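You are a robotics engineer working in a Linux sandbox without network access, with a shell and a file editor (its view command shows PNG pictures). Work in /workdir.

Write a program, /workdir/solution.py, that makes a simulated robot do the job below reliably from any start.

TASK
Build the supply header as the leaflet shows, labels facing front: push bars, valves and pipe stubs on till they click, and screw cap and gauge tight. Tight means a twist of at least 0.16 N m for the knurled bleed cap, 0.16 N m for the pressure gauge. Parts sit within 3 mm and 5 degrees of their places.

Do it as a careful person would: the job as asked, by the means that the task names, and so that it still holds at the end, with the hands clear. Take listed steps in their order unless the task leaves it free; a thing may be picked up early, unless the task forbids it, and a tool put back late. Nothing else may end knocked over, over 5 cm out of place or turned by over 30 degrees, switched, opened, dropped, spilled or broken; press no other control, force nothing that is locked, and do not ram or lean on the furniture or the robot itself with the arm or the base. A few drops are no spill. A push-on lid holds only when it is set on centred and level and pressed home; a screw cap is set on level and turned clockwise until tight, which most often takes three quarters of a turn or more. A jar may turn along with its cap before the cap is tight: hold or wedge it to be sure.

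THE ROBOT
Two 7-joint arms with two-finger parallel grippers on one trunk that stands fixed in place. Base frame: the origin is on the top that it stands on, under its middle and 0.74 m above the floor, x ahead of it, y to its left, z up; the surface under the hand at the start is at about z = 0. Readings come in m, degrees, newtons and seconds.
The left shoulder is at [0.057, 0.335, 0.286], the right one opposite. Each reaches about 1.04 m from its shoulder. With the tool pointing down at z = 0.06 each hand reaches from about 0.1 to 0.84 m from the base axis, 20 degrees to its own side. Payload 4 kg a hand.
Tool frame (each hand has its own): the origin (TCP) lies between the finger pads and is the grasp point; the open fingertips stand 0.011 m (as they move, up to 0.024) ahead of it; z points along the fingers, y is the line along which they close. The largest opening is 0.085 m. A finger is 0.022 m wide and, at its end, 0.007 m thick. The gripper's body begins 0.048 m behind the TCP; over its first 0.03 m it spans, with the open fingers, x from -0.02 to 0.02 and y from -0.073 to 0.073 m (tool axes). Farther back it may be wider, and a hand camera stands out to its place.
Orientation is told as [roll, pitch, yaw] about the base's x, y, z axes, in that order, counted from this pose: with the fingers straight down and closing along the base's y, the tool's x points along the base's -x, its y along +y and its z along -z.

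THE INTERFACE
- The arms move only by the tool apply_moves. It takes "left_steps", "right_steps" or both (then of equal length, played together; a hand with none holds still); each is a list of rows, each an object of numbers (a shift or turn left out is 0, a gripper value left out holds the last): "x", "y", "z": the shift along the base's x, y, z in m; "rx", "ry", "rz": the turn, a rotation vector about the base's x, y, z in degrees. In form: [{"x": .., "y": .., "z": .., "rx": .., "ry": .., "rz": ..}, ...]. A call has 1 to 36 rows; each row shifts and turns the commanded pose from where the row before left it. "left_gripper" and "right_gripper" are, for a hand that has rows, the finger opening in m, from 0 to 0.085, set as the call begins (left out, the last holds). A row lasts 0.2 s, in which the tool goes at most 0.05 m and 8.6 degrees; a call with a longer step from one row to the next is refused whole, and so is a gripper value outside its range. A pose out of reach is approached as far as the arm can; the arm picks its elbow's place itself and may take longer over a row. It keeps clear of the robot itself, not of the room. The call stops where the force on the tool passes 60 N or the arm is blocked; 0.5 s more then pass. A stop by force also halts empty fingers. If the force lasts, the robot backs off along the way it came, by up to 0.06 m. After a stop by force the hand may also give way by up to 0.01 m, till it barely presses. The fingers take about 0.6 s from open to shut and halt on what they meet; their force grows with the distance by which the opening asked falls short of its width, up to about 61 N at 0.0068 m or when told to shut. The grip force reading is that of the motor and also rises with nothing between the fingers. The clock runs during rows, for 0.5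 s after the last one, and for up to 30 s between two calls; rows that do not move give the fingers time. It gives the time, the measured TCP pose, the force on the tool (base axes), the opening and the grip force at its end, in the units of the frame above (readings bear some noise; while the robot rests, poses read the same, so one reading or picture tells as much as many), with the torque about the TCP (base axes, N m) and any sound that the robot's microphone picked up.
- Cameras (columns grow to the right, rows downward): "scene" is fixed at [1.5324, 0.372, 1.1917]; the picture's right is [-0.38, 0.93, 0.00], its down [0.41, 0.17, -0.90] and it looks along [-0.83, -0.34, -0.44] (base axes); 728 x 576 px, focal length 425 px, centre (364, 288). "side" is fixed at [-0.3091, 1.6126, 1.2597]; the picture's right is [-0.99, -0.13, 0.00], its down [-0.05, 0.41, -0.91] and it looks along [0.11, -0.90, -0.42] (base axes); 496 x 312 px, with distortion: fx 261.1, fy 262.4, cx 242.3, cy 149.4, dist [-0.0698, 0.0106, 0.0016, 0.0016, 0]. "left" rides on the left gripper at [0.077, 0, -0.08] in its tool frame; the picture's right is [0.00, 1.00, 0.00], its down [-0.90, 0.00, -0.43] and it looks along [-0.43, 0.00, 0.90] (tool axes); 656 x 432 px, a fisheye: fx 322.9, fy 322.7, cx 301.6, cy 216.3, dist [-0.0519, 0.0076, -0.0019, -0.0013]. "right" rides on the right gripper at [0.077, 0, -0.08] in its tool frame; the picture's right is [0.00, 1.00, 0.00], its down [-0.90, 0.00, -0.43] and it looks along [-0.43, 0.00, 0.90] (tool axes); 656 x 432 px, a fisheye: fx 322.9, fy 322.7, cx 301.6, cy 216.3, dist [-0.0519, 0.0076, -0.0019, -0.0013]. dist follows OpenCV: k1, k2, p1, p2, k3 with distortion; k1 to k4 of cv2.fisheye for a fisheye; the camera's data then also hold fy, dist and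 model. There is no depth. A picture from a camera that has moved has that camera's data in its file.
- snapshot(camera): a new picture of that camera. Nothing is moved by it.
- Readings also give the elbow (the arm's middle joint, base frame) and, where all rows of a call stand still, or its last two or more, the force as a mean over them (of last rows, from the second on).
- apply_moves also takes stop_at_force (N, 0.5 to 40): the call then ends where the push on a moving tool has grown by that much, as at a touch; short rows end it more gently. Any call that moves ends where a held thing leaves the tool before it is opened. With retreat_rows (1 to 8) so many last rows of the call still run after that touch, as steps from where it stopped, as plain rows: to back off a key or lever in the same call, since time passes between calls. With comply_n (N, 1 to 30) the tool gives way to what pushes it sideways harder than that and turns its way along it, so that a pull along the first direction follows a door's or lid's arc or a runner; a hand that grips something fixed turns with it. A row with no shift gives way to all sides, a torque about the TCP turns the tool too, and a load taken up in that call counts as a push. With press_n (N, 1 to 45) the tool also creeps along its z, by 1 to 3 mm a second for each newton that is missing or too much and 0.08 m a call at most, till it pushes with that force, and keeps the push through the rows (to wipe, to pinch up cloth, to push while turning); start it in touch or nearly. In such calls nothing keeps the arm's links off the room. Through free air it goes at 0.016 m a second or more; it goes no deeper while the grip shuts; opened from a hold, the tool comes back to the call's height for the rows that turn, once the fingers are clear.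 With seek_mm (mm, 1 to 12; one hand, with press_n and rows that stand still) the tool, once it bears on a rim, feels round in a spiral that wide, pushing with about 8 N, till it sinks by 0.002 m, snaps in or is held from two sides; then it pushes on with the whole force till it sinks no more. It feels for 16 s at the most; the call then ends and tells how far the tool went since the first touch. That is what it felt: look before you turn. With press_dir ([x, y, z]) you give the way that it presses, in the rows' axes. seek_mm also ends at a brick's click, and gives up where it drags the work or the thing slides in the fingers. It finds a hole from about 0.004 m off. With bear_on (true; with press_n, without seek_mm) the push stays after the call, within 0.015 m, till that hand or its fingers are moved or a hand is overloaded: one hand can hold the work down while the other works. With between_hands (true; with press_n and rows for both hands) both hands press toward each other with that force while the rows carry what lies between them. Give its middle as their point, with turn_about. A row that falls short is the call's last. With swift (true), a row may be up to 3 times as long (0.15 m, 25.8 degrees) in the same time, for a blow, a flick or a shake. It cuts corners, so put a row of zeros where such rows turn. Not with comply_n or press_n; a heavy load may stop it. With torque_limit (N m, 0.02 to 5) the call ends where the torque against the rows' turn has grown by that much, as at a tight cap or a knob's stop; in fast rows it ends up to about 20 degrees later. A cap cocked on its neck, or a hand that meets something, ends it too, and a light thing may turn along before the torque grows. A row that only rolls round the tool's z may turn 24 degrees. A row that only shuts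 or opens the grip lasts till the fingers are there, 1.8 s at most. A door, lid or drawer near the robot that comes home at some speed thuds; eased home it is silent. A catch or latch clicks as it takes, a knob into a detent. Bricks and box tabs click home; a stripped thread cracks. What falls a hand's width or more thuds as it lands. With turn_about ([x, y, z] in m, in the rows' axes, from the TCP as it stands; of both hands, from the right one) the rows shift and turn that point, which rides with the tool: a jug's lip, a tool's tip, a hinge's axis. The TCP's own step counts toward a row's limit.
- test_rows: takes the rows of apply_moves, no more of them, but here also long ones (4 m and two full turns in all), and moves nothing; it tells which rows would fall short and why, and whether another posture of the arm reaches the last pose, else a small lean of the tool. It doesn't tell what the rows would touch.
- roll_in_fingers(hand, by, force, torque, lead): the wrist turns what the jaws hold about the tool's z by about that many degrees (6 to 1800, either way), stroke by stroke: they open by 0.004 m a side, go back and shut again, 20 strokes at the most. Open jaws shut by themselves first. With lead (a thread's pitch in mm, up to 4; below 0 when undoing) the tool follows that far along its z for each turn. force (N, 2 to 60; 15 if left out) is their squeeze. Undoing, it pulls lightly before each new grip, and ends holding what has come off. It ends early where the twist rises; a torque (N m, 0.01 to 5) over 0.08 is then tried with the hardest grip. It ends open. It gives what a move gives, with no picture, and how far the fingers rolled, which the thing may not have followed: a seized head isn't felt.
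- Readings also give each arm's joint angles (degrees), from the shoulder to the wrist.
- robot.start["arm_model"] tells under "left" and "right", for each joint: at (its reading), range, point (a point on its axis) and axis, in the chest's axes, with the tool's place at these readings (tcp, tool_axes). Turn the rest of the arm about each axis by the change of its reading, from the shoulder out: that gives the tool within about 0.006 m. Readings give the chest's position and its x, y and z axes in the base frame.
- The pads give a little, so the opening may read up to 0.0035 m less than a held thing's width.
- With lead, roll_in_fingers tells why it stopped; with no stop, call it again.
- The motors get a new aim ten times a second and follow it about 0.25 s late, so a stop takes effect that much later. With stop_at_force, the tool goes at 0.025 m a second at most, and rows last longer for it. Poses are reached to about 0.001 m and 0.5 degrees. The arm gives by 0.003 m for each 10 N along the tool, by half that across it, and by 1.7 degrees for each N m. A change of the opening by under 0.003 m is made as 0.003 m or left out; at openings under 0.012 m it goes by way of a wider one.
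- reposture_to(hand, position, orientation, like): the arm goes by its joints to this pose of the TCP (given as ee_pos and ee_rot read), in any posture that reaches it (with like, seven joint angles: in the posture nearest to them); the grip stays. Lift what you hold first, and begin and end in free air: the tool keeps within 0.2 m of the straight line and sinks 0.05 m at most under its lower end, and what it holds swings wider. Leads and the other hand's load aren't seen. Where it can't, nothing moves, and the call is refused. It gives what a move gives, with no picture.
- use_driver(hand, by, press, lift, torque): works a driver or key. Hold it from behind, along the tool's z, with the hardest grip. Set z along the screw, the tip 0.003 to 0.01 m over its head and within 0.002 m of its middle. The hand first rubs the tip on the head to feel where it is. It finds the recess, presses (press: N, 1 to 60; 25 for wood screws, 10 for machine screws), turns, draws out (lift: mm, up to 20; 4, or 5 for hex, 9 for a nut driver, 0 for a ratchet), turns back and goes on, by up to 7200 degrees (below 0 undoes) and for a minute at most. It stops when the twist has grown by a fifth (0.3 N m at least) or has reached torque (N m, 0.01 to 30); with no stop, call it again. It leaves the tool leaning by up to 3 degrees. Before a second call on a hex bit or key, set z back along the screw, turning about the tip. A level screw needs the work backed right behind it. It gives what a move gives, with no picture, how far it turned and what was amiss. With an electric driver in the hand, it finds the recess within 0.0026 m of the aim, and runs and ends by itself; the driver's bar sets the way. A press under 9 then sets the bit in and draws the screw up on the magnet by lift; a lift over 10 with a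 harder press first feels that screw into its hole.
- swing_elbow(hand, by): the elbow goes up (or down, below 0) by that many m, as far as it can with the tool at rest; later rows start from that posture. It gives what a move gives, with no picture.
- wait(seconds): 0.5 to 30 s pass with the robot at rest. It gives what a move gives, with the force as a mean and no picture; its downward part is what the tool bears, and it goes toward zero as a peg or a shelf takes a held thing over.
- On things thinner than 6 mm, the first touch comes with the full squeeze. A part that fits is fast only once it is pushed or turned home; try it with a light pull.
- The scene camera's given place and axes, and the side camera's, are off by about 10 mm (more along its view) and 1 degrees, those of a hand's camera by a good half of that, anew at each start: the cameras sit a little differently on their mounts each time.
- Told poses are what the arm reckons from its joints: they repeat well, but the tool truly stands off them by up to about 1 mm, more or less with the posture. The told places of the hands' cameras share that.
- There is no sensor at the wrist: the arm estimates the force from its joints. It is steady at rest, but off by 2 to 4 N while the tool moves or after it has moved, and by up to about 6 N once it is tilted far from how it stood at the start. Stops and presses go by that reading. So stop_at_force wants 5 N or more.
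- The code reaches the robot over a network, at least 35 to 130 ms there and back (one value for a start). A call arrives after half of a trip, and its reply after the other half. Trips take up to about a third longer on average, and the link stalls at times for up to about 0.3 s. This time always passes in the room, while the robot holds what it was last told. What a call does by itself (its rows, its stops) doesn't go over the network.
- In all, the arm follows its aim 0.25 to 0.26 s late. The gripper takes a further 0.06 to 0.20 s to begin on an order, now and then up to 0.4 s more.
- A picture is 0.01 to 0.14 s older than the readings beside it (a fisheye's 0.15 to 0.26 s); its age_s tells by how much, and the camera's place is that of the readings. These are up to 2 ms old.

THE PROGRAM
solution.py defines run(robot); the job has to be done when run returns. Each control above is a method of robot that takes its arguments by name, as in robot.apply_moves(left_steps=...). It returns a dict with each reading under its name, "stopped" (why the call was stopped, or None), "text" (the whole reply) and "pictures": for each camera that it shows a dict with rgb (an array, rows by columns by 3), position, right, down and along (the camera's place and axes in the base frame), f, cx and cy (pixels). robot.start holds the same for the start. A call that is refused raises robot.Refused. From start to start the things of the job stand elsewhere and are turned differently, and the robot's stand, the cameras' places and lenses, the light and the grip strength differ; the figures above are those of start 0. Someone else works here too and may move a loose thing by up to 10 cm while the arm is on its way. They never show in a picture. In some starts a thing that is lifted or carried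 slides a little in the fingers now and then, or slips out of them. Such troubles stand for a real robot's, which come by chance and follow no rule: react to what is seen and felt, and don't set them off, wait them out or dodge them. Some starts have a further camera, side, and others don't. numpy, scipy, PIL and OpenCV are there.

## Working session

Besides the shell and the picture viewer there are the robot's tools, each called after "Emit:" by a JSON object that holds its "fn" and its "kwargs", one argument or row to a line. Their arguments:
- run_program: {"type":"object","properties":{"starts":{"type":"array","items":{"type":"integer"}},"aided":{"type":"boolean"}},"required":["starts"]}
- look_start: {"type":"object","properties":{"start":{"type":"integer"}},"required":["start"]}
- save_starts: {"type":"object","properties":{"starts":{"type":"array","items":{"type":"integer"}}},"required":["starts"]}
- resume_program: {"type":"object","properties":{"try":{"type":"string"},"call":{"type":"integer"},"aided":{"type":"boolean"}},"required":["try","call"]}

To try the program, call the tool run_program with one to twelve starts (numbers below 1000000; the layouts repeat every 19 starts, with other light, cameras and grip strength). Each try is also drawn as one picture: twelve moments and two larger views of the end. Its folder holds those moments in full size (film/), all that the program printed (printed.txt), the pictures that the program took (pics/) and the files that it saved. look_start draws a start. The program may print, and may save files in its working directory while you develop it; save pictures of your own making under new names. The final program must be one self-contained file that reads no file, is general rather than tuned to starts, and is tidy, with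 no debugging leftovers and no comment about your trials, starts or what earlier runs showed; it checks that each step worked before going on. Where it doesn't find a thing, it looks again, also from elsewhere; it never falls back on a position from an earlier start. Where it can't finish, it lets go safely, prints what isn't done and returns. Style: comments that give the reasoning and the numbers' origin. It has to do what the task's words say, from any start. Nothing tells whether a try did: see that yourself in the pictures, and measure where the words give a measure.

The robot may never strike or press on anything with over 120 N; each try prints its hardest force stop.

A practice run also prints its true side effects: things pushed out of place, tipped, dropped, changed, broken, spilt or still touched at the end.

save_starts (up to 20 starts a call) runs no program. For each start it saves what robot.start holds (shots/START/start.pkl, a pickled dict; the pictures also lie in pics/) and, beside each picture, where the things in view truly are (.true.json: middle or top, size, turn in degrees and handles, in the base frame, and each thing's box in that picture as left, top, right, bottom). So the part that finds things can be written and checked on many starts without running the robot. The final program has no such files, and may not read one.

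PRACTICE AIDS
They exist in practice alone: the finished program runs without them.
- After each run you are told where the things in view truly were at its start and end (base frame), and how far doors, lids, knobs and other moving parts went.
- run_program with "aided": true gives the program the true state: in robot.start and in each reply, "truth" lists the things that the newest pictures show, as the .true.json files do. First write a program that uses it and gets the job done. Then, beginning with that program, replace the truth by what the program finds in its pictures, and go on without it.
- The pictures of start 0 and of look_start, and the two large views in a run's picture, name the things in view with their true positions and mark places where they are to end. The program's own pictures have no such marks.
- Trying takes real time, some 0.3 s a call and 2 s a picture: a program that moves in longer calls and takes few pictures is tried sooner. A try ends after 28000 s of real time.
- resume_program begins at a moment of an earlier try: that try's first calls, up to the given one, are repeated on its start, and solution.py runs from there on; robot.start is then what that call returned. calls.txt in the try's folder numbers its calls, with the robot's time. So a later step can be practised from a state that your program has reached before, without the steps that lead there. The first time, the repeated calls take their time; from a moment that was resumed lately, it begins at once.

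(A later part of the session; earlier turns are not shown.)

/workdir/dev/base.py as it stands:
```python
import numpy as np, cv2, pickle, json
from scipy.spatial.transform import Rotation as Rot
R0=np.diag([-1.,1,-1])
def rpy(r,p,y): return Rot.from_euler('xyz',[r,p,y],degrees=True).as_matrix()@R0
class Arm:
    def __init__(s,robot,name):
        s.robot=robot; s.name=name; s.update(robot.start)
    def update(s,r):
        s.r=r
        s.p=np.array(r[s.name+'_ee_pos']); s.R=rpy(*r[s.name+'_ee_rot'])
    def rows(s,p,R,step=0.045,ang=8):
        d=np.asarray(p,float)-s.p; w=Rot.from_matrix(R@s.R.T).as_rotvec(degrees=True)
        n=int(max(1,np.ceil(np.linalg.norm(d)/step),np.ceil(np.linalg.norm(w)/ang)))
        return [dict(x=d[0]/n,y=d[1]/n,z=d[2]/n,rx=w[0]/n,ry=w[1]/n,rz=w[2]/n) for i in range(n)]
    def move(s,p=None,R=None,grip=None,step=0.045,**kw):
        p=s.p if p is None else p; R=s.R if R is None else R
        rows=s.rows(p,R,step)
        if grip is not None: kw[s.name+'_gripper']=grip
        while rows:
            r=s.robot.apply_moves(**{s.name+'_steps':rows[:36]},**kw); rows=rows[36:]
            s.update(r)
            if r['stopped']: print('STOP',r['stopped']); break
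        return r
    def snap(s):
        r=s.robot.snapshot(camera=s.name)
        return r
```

Emit:
{"fn": "run_program", "kwargs": {
  "starts": [0],
  "aided": true
}}

```text
start 0: the program ran to its end; ended at 16 s after 18 calls; force stops 0; side effects: none; picture: runs/002_start0/film.png
truly, at the start (base frame, m): hot header bar middle [0.414, 0.428, 0.025], turned -94.0 degrees; cold header bar middle [0.425, 0.166, 0.025], turned -81.0 degrees; knurled bleed cap middle [0.349, 0.123, 0.009], turned -80.0 degrees; pressure gauge middle [0.307, -0.03, 0.018], turned 30.0 degrees; red valve middle [0.345, 0.481, 0.027], turned -78.0 degrees; red valve middle [0.352, 0.55, 0.027], turned -85.0 degrees; red valve middle [0.328, 0.61, 0.027], turned -88.0 degrees; red pipe stub middle [0.146, 0.166, 0.041], turned -53.0 degrees; red pipe stub middle [0.176, 0.125, 0.041], turned -53.0 degrees; red pipe stub middle [0.206, 0.085, 0.041], turned -53.0 degrees; blue valve middle [0.141, 0.509, 0.027], turned -106.0 degrees; blue valve middle [0.232, 0.488, 0.027], turned -83.0 degrees; blue valve middle [0.13, 0.562, 0.012], turned -79.0 degrees; blue pipe stub middle [0.106, 0.136, 0.041], turned -53.0 degrees; blue pipe stub middle [0.136, 0.096, 0.041], turned -53.0 degrees; blue pipe stub middle [0.166, 0.055, 0.041], turned -53.0 degrees
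truly, at the end (base frame, m): hot header bar middle [0.414, 0.428, 0.025], turned -94.0 degrees; cold header bar middle [0.425, 0.166, 0.025], turned -81.0 degrees; knurled bleed cap middle [0.349, 0.123, 0.009], turned -80.0 degrees; pressure gauge middle [0.307, -0.03, 0.018], turned 30.0 degrees; red valve middle [0.345, 0.481, 0.027], turned -78.0 degrees; red valve middle [0.352, 0.55, 0.027], turned -85.0 degrees; red valve middle [0.328, 0.61, 0.027], turned -88.0 degrees; red pipe stub middle [0.146, 0.166, 0.041], turned -53.0 degrees; red pipe stub middle [0.176, 0.125, 0.041], turned -53.0 degrees; red pipe stub middle [0.206, 0.085, 0.041], turned -53.0 degrees; blue valve middle [0.141, 0.509, 0.027], turned -106.0 degrees; blue valve middle [0.232, 0.488, 0.027], turned -83.0 degrees; blue valve middle [0.13, 0.562, 0.012], turned -79.0 degrees; blue pipe stub middle [0.106, 0.136, 0.041], turned -53.0 degrees; blue pipe stub middle [0.136, 0.096, 0.041], turned -53.0 degrees; blue pipe stub middle [0.166, 0.055, 0.041], turned -53.0 degrees
 0.1
left_joint angles: [-29.0, -1.2, 9.0, 145.4, -94.4, 25.7, -56.0]
left_elbow: [0.05, 0.3311, 0.7069]
left hand out of reach, approached as far as the arm can: row 1 (row 1: joint 4 at its end (1 is at the shoulder); short by 0.044 m and 2.0 degrees)
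right_ee_pos: [0.4, -0.0, 0.2998]
right_ee_rot: [0.0, 0.0, 0.0]
right_wrist_force: [0.7, -0.2, 0.4]
right_torque: [0.12, 0.08, 0.06]
right_grip_width: 0.0852
right_grasp_force: 0.1
right_joint angles: [45.9, 23.1, 3.0, 78.5, -1.2, 78.4, 137.0]
right_elbow: [0.1791, -0.2151, 0.6732]
left joints allow a turn about the tool's z of: [230.0, -120.0]
chest position: [0.0001, 0.0001, 0.2857]
chest axes: [[1.0, 0.0, 0.0], [0.0, 1.0, 0.0], [0.0, 0.0, 1.0]]
time: 7.8
left_ee_pos: [0.4184, 0.4382, 0.2327]
left_ee_rot: [-0.1, -44.8, 0.0]
left_wrist_force: [-0.2, 1.1, -0.3]
left_torque: [-0.36, -0.1, -0.06]
left_grip_width: 0.0852
left_grasp_force: 0.0
left_joint angles: [-29.0, -1.2, 9.0, 145.4, -94.4, 25.7, -56.0]
left_elbow: [0.05, 0.3311, 0.7069]
left hand out of reach, approached as far as the arm can: row 1 (row 1: joint 4 at its end (1 is at the shoulder); short by 0.045 m and 3.0 degrees)
right_ee_pos: [0.4, -0.0, 0.2998]
right_ee_rot: [0.0, 0.0, 0.0]
right_wrist_force: [0.7, -0.2, 0.4]
right_torque: [0.12, 0.08, 0.06]
right_grip_width: 0.0852
right_grasp_force: 0.0
right_joint angles: [45.9, 23.1, 3.0, 78.5, -1.2, 78.4, 137.0]
right_elbow: [0.1791, -0.2151, 0.6732]
left joints allow a turn about the tool's z of: [230.0, -120.0]
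chest position: [0.0001, 0.0001, 0.2857]
chest axes: [[1.0, 0.0, 0.0], [0.0, 1.0, 0.0], [0.0, 0.0, 1.0]]
time: 8.7
left_ee_pos: [0.4184, 0.4382, 0.2327]
left_ee_rot: [-0.1, -44.8, 0.0]
left_wrist_force: [-0.3, 1.1, -0.3]
left_torque: [-0.37, -0.11, -0.06]
left_grip_width: 0.0852
left_grasp_force: 0.1
left_joint angles: [-29.0, -1.2, 9.0, 145.4, -94.4, 25.7, -56.0]
left_elbow: [0.05, 0.3311, 0.7069]
left hand out of reach, approached as far as the arm can: row 1 (row 1: joint 4 at its end (1 is at the shoulder); short by 0.04 m and 3.0 degrees)
right_ee_pos: [0.4, -0.0, 0.2998]
right_ee_rot: [0.0, 0.0, 0.0]
right_wrist_force: [0.8, -0.2, 0.4]
right_torque: [0.11, 0.09, 0.06]
right_grip_width: 0.0852
right_grasp_force: 0.1
right_joint angles: [45.9, 23.1, 3.0, 78.5, -1.2, 78.4, 137.0]
right_elbow: [0.1791, -0.2151, 0.6732]
left joints allow a turn about the tool's z of: [230.0, -120.0]
chest position: [0.0001, 0.0001, 0.2857]
chest axes: [[1.0, 0.0, 0.0], [0.0, 1.0, 0.0], [0.0, 0.0, 1.0]]
```

```bash
cd /workdir; ls runs/002_start0 runs/002_start0/pics runs/002_start0/film; head -c 3500 runs/002_start0/printed.txt | tail -c 1500; cat runs/002_start0/calls.txt | cut -c1-200; grep -n "^\[" runs/002_start0/printed.txt | cut -c1-600 | head -3; grep "left_ee\|reach" runs/002_start0/printed.txt | cut -c1-200
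```

```text
runs/002_start0:
calls.txt
film
film.png
pics
printed.txt
solution.py

runs/002_start0/film:
00_0s.png
01_0s.png
02_5s.png
03_5s.png
04_5s.png
05_5s.png
06_12s.png
07_12s.png
08_12s.png
09_12s.png
10_16s.png
11_16s.png

runs/002_start0/pics:
000_left.json
000_left.png
000_right.json
000_right.png
000_scene.json
000_scene.png
000_side.json
000_side.png
003_left.json
003_left.png
006_left.json
006_left.png
008_left.json
008_left.png
010_left.json
010_left.png
012_left.json
012_left.png
014_left.json
014_left.png
018_left.json
018_left.png
020_left.json
020_left.png
 0.076]}, {'name': 'blue pipe stub', 'centre': [0.136, 0.096, 0.041], 'size': [0.017, 0.017, 0.071], 'yaw': -53.0, 'tilt': 0, 'foot_top_z': [0.005, 0.076]}, {'name': 'blue pipe stub', 'centre': [0.166, 0.055, 0.041], 'size': [0.017, 0.017, 0.071], 'yaw': -53.0, 'tilt': 0, 'foot_top_z': [0.005, 0.076]}]
['Refused', 'start']
time: 1.4
left_ee_pos: [0.4077, 0.6318, 0.2916]
left_ee_rot: [-0.1, 0.1, -0.1]
left_wrist_force: [-0.1, 0.3, 0.8]
left_torque: [-0.11, -0.02, 0.06]
left_grip_width: 0.0852
left_grasp_force: 0.0
left_joint angles: [-30.2, 21.8, 16.2, 82.7, -6.1, 76.4, -133.2]
left_elbow: [0.194, 0.414, 0.6759]
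right_ee_pos: [0.3999, -0.0001, 0.2999]
right_ee_rot: [0.1, 0.0, 0.0]
right_wrist_force: [0.7, -0.1, 0.2]
right_torque: [0.12, 0.06, 0.06]
right_grip_width: 0.0852
right_grasp_force: 0.1
right_joint angles: [45.9, 23.1, 3.0, 78.6, -1.2, 78.3, 137.1]
right_elbow: [0.1791, -0.2151, 0.6732]
right joints allow a turn about the tool's z of: [360.0, -40.0]
chest position: [0.0001, 0.0001, 0.2857]
chest axes: [[1.0, -0.0001, 0.0], [0.0001, 1.0, 0.0], [0.0, 0.0, 1.0]] [] ['stopped', 'text', 'time', 'left_ee_pos', 'left_ee_rot', 'left_wrist_force', 'left_torque', 'left_grip_width', 'left_grasp_force', 'left_joint angles', 'left_elbow', 'right_ee_pos', 'right_ee_rot', 'right_wrist_force', 'right_torque', 'right_grip_width', 'right_grasp_force', 'right_joint angles', 'right_elbow', "right joints allow a turn about the tool's z of", 'chest position', 'chest axes', 'truth', 'pictur1 1.4 s apply_moves
2 4.2 s apply_moves
3 4.2 s snapshot
4 5.3 s apply_moves
5 5.4 s snapshot
6 6.2 s apply_moves
7 6.2 s snapshot
8 7.0 s apply_moves
9 7.1 s snapshot
10 7.8 s apply_moves
11 7.9 s snapshot
12 8.7 s apply_moves
13 8.7 s snapshot
14 11.7 s apply_moves
15 13.7 s apply_moves
16 13.7 s snapshot
17 16.4 s apply_moves
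18 16.5 s snapshot
1:[{'name': 'hot header bar', 'centre': [0.414, 0.428, 0.025], 'size': [0.236, 0.026, 0.05], 'yaw': -94.0, 'tilt': 0, 'foot_top_z': [0.0, 0.05]}, {'name': 'cold header bar', 'centre': [0.425, 0.166, 0.025], 'size': [0.236, 0.026, 0.05], 'yaw': -81.0, 'tilt': 0, 'foot_top_z': [0.0, 0.05]}, {'name': 'knurled bleed cap', 'centre': [0.349, 0.123, 0.009], 'size': [0.028, 0.028, 0.018], 'yaw': -80.0, 'tilt': 0, 'foot_top_z': [0.0, 0.018]}, {'name': 'pressure gauge', 'centre': [0.307, -0.03, 0.018], 'size': [0.042, 0.042, 0.035], 'yaw': 30.0, 'tilt': 0, 'foot_top_z': [0.0, 0.035]}, {'name': 'red valv
2:['Refused', 'start']
left_ee_pos: [0.4077, 0.6318, 0.2916]
left_ee_rot: [-0.1, 0.1, -0.1]
chest axes: [[1.0, -0.0001, 0.0], [0.0001, 1.0, 0.0], [0.0, 0.0, 1.0]] [] ['stopped', 'text', 'time', 'left_ee_pos', 'left_ee_rot', 'left_wrist_force', 'left_torque', 'left_grip_width', 'left_grasp_fo
left_ee_pos: [0.4179, 0.4421, 0.2325]
left_ee_rot: [-0.1, -44.8, 0.1]
left hand out of reach, approached as far as the arm can: row 6 (row 6: joint 4 at its end (1 is at the shoulder); short by 0.009 m and 2.0 degrees)
left_ee_pos: [0.4183, 0.4381, 0.2327]
left_ee_rot: [-0.1, -44.8, 0.0]
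left hand out of reach, approached as far as the arm can: row 1 (row 1: joint 4 at its end (1 is at the shoulder); short by 0.031 m and 2.0 degrees)
left_ee_pos: [0.4184, 0.4382, 0.2326]
left_ee_rot: [-0.1, -44.8, 0.0]
left hand out of reach, approached as far as the arm can: row 1 (row 1: joint 4 at its end (1 is at the shoulder); short by 0.04 m and 2.0 degrees)
left_ee_pos: [0.4184, 0.4382, 0.2327]
left_ee_rot: [-0.1, -44.8, 0.0]
left hand out of reach, approached as far as the arm can: row 1 (row 1: joint 4 at its end (1 is at the shoulder); short by 0.044 m and 2.0 degrees)
left_ee_pos: [0.4184, 0.4382, 0.2327]
left_ee_rot: [-0.1, -44.8, 0.0]
left hand out of reach, approached as far as the arm can: row 1 (row 1: joint 4 at its end (1 is at the shoulder); short by 0.045 m and 3.0 degrees)
left_ee_pos: [0.4184, 0.4382, 0.2327]
left_ee_rot: [-0.1, -44.8, 0.0]
left hand out of reach, approached as far as the arm can: row 1 (row 1: joint 4 at its end (1 is at the shoulder); short by 0.04 m and 3.0 degrees)
```

View /workdir/runs/002_start0/film.png

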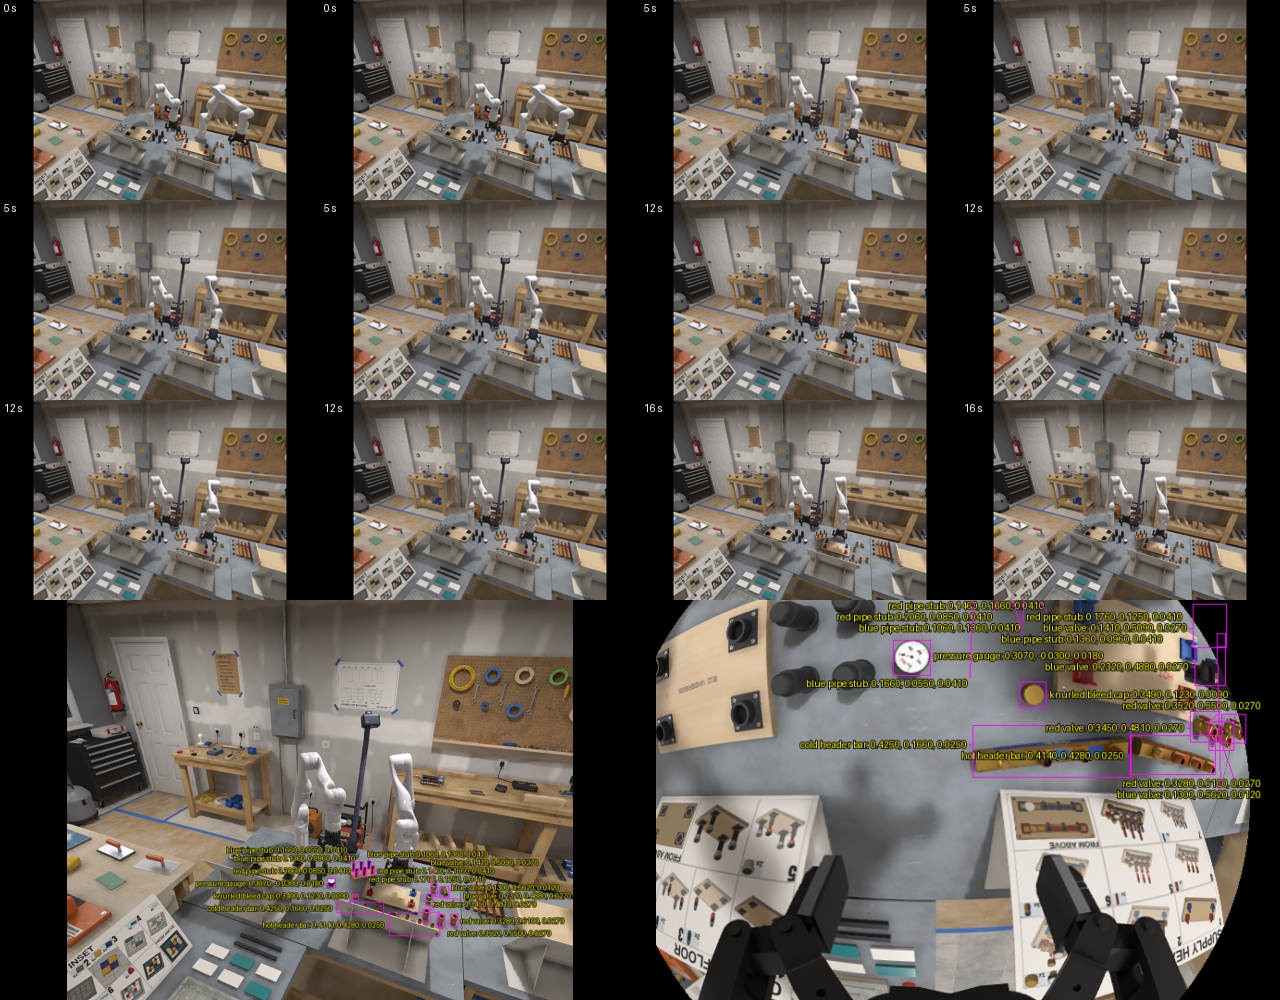

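```bash
cd /workdir; cat > dev/show.py <<'E'
import sys
from PIL import Image
# show.py out scale rot cols files...
out,scale,rot,cols=sys.argv[1],float(sys.argv[2]),int(sys.argv[3]),int(sys.argv[4])
ims=[Image.open(f).convert('RGB') for f in sys.argv[5:]]
ims=[i.resize((int(i.width*scale),int(i.height*scale)),Image.LANCZOS).rotate(rot) for i in ims]
w=max(i.width for i in ims);h=max(i.height for i in ims)
rows=(len(ims)+cols-1)//cols
o=Image.new('RGB',(w*cols,h*rows))
for k,i in enumerate(ims): o.paste(i,((k%cols)*w,(k//cols)*h))
o.save(out)
E
python3 dev/show.py /tmp/a.png 2 180 1 runs/002_start0/pics/003_left.png; python3 dev/show.py /tmp/b.png 2 180 1 runs/002_start0/pics/020_left.png
```

```text
(no output)
```

View /tmp/a.png

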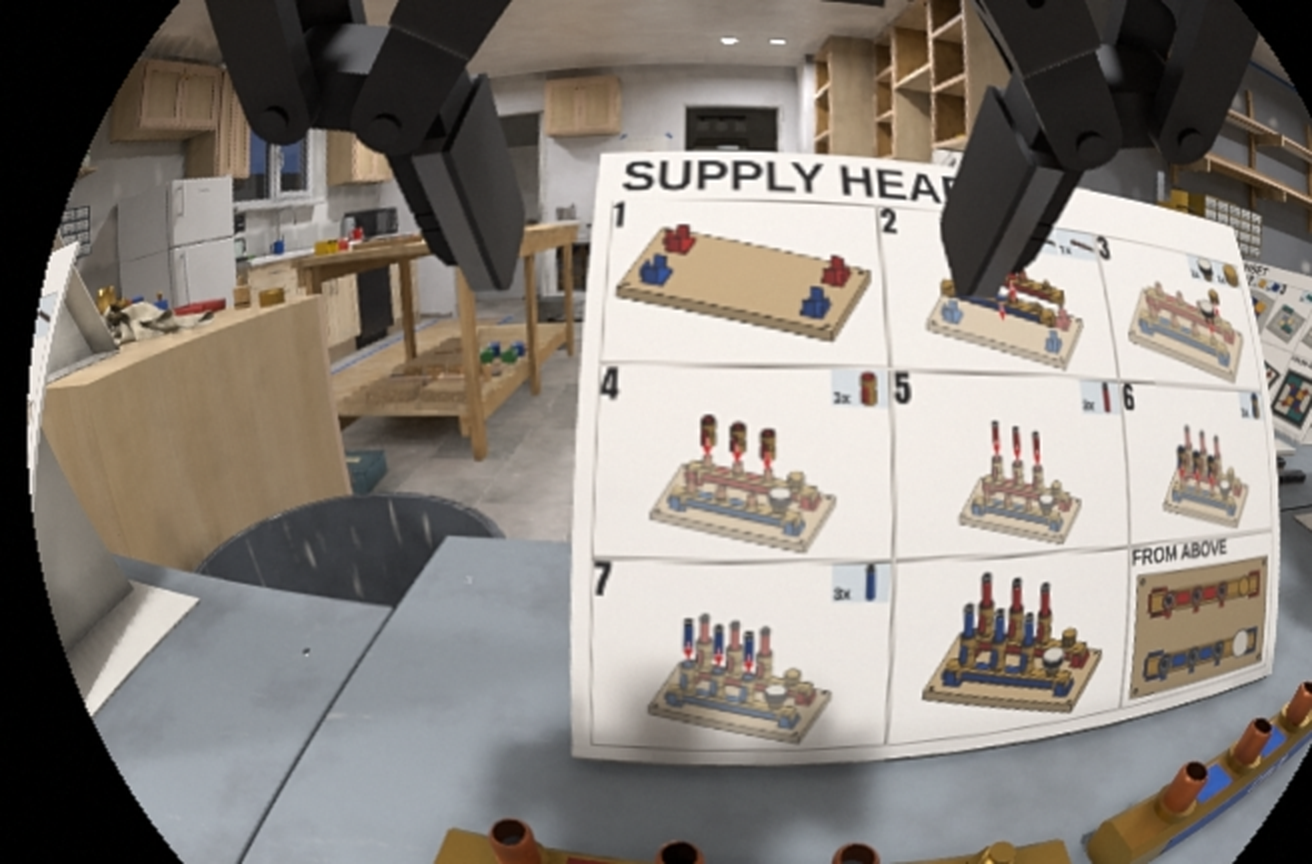

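View /tmp/b.png

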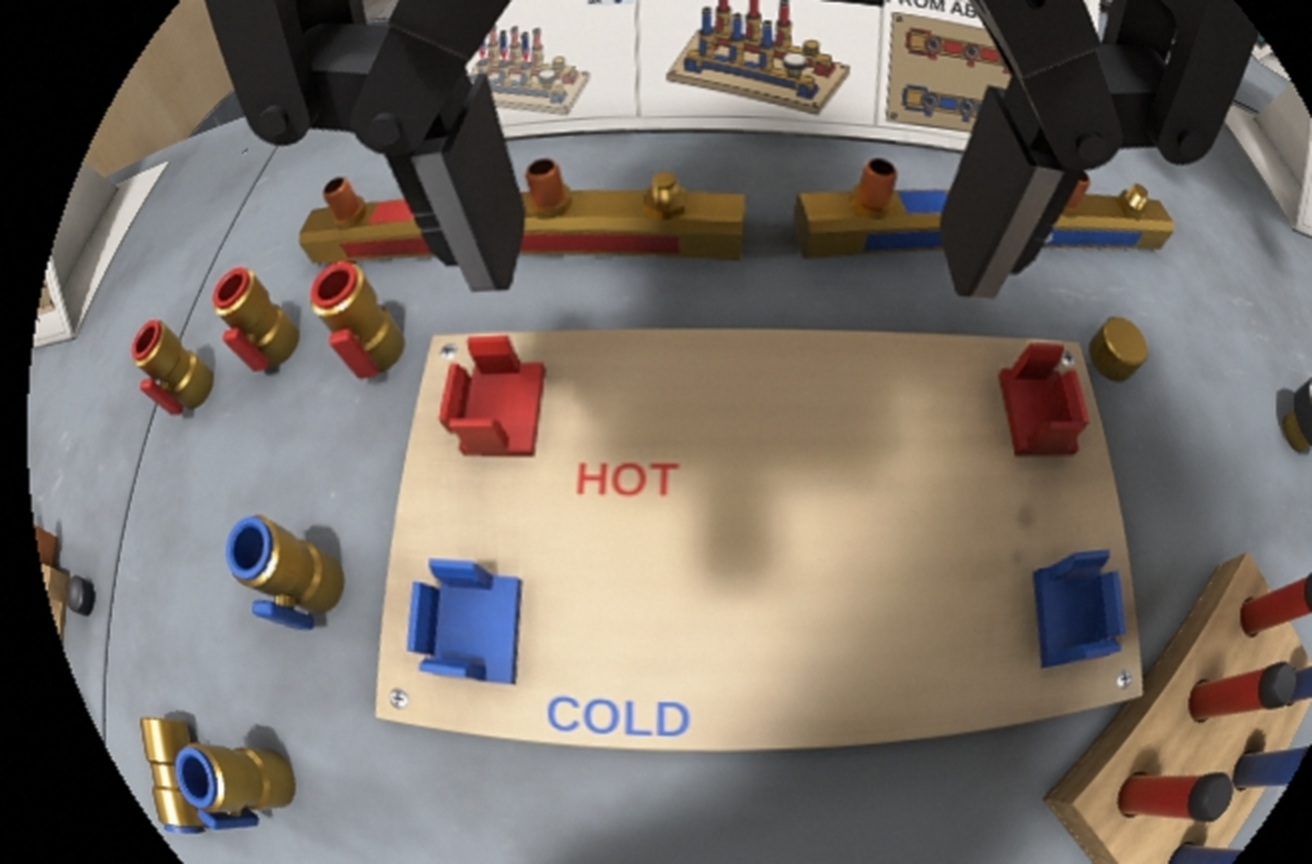

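```bash
cd /workdir; python3 dev/show.py /tmp/a.png 0.75 180 4 $(for i in 1 2 3 4 5 6 7 8 9 10 11 12; do echo shots/$i/pics/000_right.png; done)
cat dev/base.py > solution.py; cat >> solution.py <<'E'
def run(robot):
    L=Arm(robot,'left'); R=Arm(robot,'right')
    L.move([0.40,0.75,0.30],rpy(0,0,0))
    for (x,y,z) in [(0.50,0.22,0.20),(0.50,0.30,0.20),(0.52,0.22,0.30),(0.52,0.32,0.30),(0.52,0.30,0.14),(0.52,0.20,0.14)]:
        r=R.move([x,y,z],rpy(0,-50,0)); print(R.p,r['right_ee_rot'])
        r=R.snap()
    R.move([0.42,0.15,0.25],rpy(0,0,0))
    R.move([0.42,0.15,0.09],rpy(0,0,0)); R.snap()
    R.move([0.35,0.05,0.12],rpy(0,0,0)); R.snap()
    R.move([0.40,0.12,0.06],rpy(0,-40,0)); R.snap()
    R.move([0.33,-0.03,0.09],rpy(0,-30,0)); R.snap()
    R.move([0.33,0.0,0.2],rpy(0,0,0))
    R.move([0.20,0.11,0.16],rpy(0,0,0)); R.snap()
    L.move([0.37,0.55,0.10],rpy(0,0,0)); L.snap()
    L.move([0.20,0.54,0.10],rpy(0,0,0)); L.snap()
    L.move([0.20,0.54,0.14],rpy(0,20,0)); L.snap()
E
```

```text
(no output)
```

View /tmp/a.png

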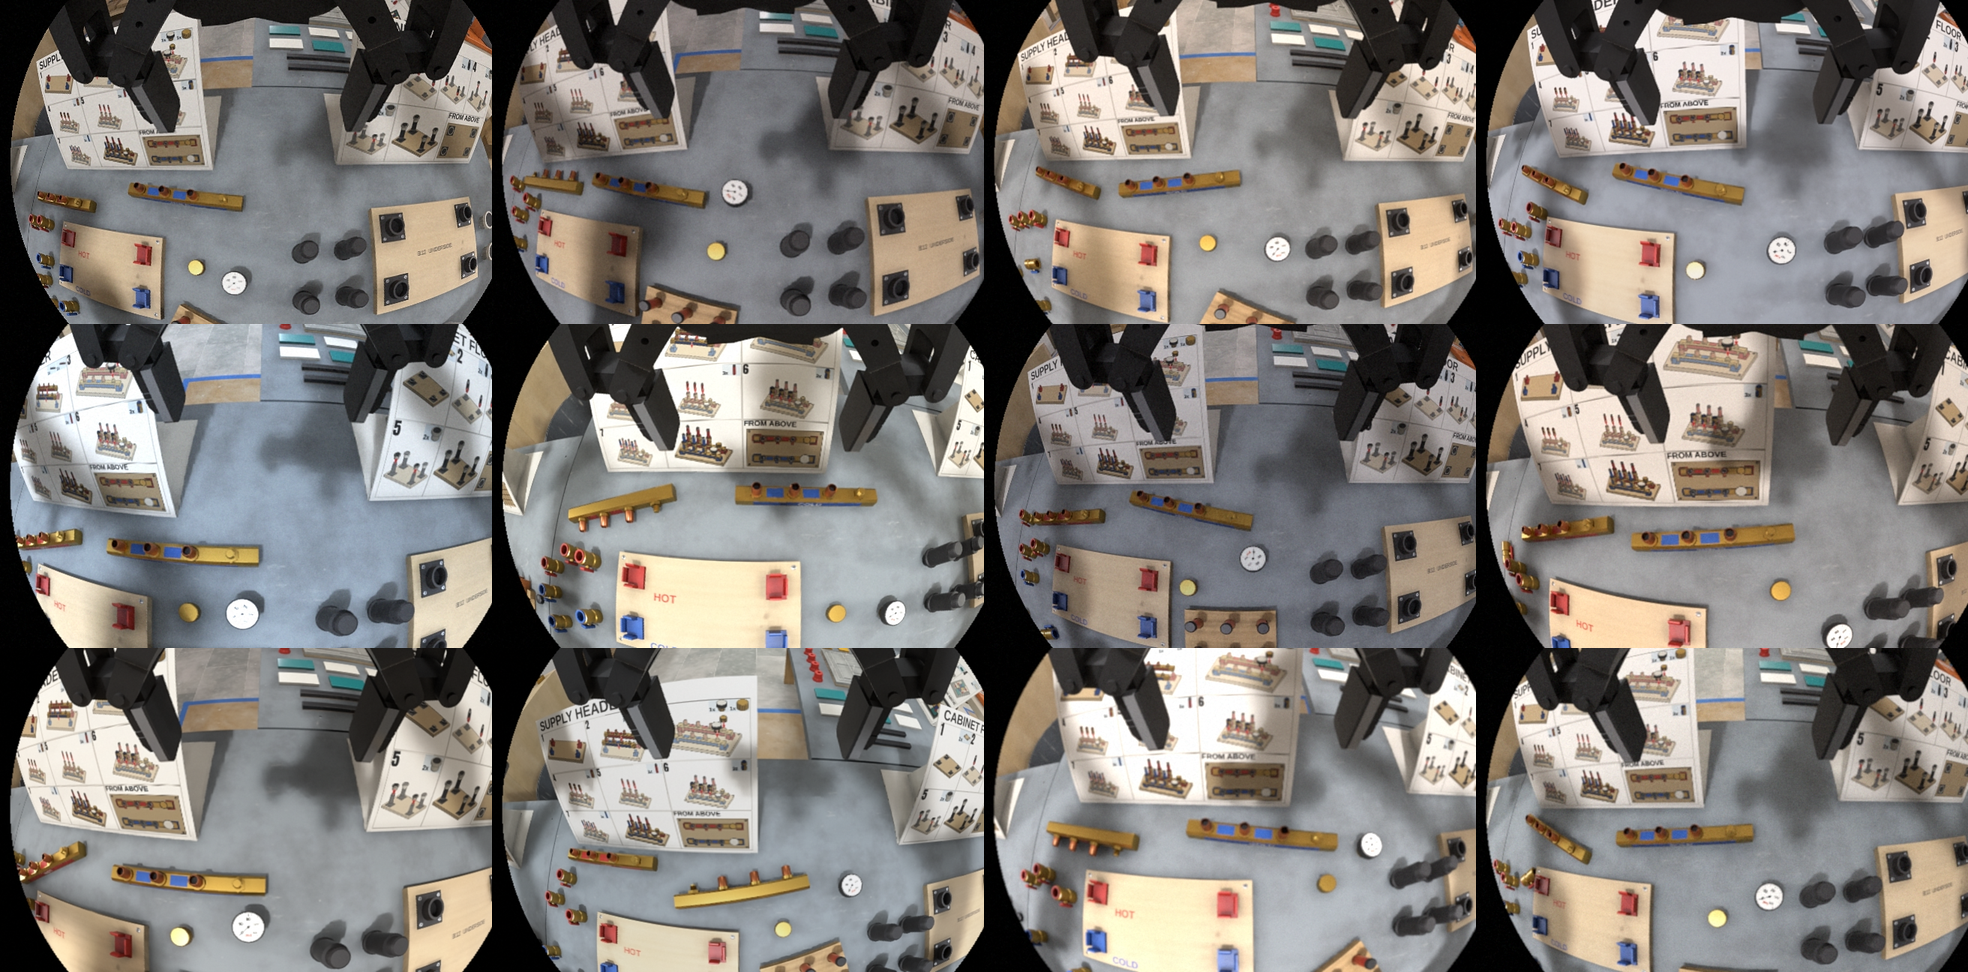

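Emit:
{"fn": "run_program", "kwargs": {
  "starts": [0]
}}

```text
start 0: the program ran to its end; ended at 30 s after 31 calls; force stops 0; side effects: none; picture: runs/003_start0/film.png
truly, at the start (base frame, m): hot header bar middle [0.414, 0.428, 0.025], turned -94.0 degrees; cold header bar middle [0.425, 0.166, 0.025], turned -81.0 degrees; knurled bleed cap middle [0.349, 0.123, 0.009], turned -80.0 degrees; pressure gauge middle [0.307, -0.03, 0.018], turned 30.0 degrees; red valve middle [0.345, 0.481, 0.027], turned -78.0 degrees; red valve middle [0.352, 0.55, 0.027], turned -85.0 degrees; red valve middle [0.328, 0.61, 0.027], turned -88.0 degrees; red pipe stub middle [0.146, 0.166, 0.041], turned -53.0 degrees; red pipe stub middle [0.176, 0.125, 0.041], turned -53.0 degrees; red pipe stub middle [0.206, 0.085, 0.041], turned -53.0 degrees; blue valve middle [0.141, 0.509, 0.027], turned -106.0 degrees; blue valve middle [0.232, 0.488, 0.027], turned -83.0 degrees; blue valve middle [0.13, 0.562, 0.012], turned -79.0 degrees; blue pipe stub middle [0.106, 0.136, 0.041], turned -53.0 degrees; blue pipe stub middle [0.136, 0.096, 0.041], turned -53.0 degrees; blue pipe stub middle [0.166, 0.055, 0.041], turned -53.0 degrees
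truly, at the end (base frame, m): hot header bar middle [0.414, 0.428, 0.025], turned -94.0 degrees; cold header bar middle [0.425, 0.166, 0.025], turned -81.0 degrees; knurled bleed cap middle [0.349, 0.123, 0.009], turned -80.0 degrees; pressure gauge middle [0.307, -0.03, 0.018], turned 30.0 degrees; red valve middle [0.345, 0.481, 0.027], turned -78.0 degrees; red valve middle [0.352, 0.55, 0.027], turned -85.0 degrees; red valve middle [0.328, 0.61, 0.027], turned -88.0 degrees; red pipe stub middle [0.146, 0.166, 0.041], turned -53.0 degrees; red pipe stub middle [0.176, 0.125, 0.041], turned -53.0 degrees; red pipe stub middle [0.206, 0.085, 0.041], turned -53.0 degrees; blue valve middle [0.141, 0.509, 0.027], turned -106.0 degrees; blue valve middle [0.232, 0.488, 0.027], turned -83.0 degrees; blue valve middle [0.13, 0.562, 0.012], turned -79.0 degrees; blue pipe stub middle [0.106, 0.136, 0.041], turned -53.0 degrees; blue pipe stub middle [0.136, 0.096, 0.041], turned -53.0 degrees; blue pipe stub middle [0.166, 0.055, 0.041], turned -53.0 degrees
[0.4996 0.2208 0.1999] [-0.2, -49.7, -0.1]
[0.5003 0.2994 0.199 ] [-0.2, -50.0, 0.3]
[0.5194 0.2197 0.3009] [0.5, -50.0, 0.0]
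[0.5212 0.3199 0.3011] [0.2, -50.3, -0.4]
[0.5198 0.2996 0.1392] [-0.3, -50.0, 0.3]
[0.5189 0.2011 0.1409] [-0.1, -49.9, 0.3]
```

```bash
cd /workdir; ls runs/003_start0/pics/*.png | tr '\n' ' '; P=runs/003_start0/pics; f=($(ls $P/*right.png)); python3 dev/show.py /tmp/a.png 1.5 180 2 ${f[1]} ${f[3]} ${f[4]} ${f[6]};  python3 dev/show.py /tmp/b.png 1.5 180 2 ${f[7]} ${f[9]} ${f[10]} ${f[11]}; g=($(ls $P/*left.png)); python3 dev/show.py /tmp/c.png 1.5 180 2 ${g[1]} ${g[2]} ${g[3]} ${f[8]}
```

```text
runs/003_start0/pics/000_left.png runs/003_start0/pics/000_right.png runs/003_start0/pics/000_scene.png runs/003_start0/pics/000_side.png runs/003_start0/pics/003_right.png runs/003_start0/pics/006_right.png runs/003_start0/pics/008_right.png runs/003_start0/pics/010_right.png runs/003_start0/pics/012_right.png runs/003_start0/pics/015_right.png runs/003_start0/pics/019_right.png runs/003_start0/pics/021_right.png runs/003_start0/pics/023_right.png runs/003_start0/pics/026_right.png runs/003_start0/pics/029_right.png runs/003_start0/pics/032_left.png runs/003_start0/pics/034_left.png runs/003_start0/pics/036_left.png 
```

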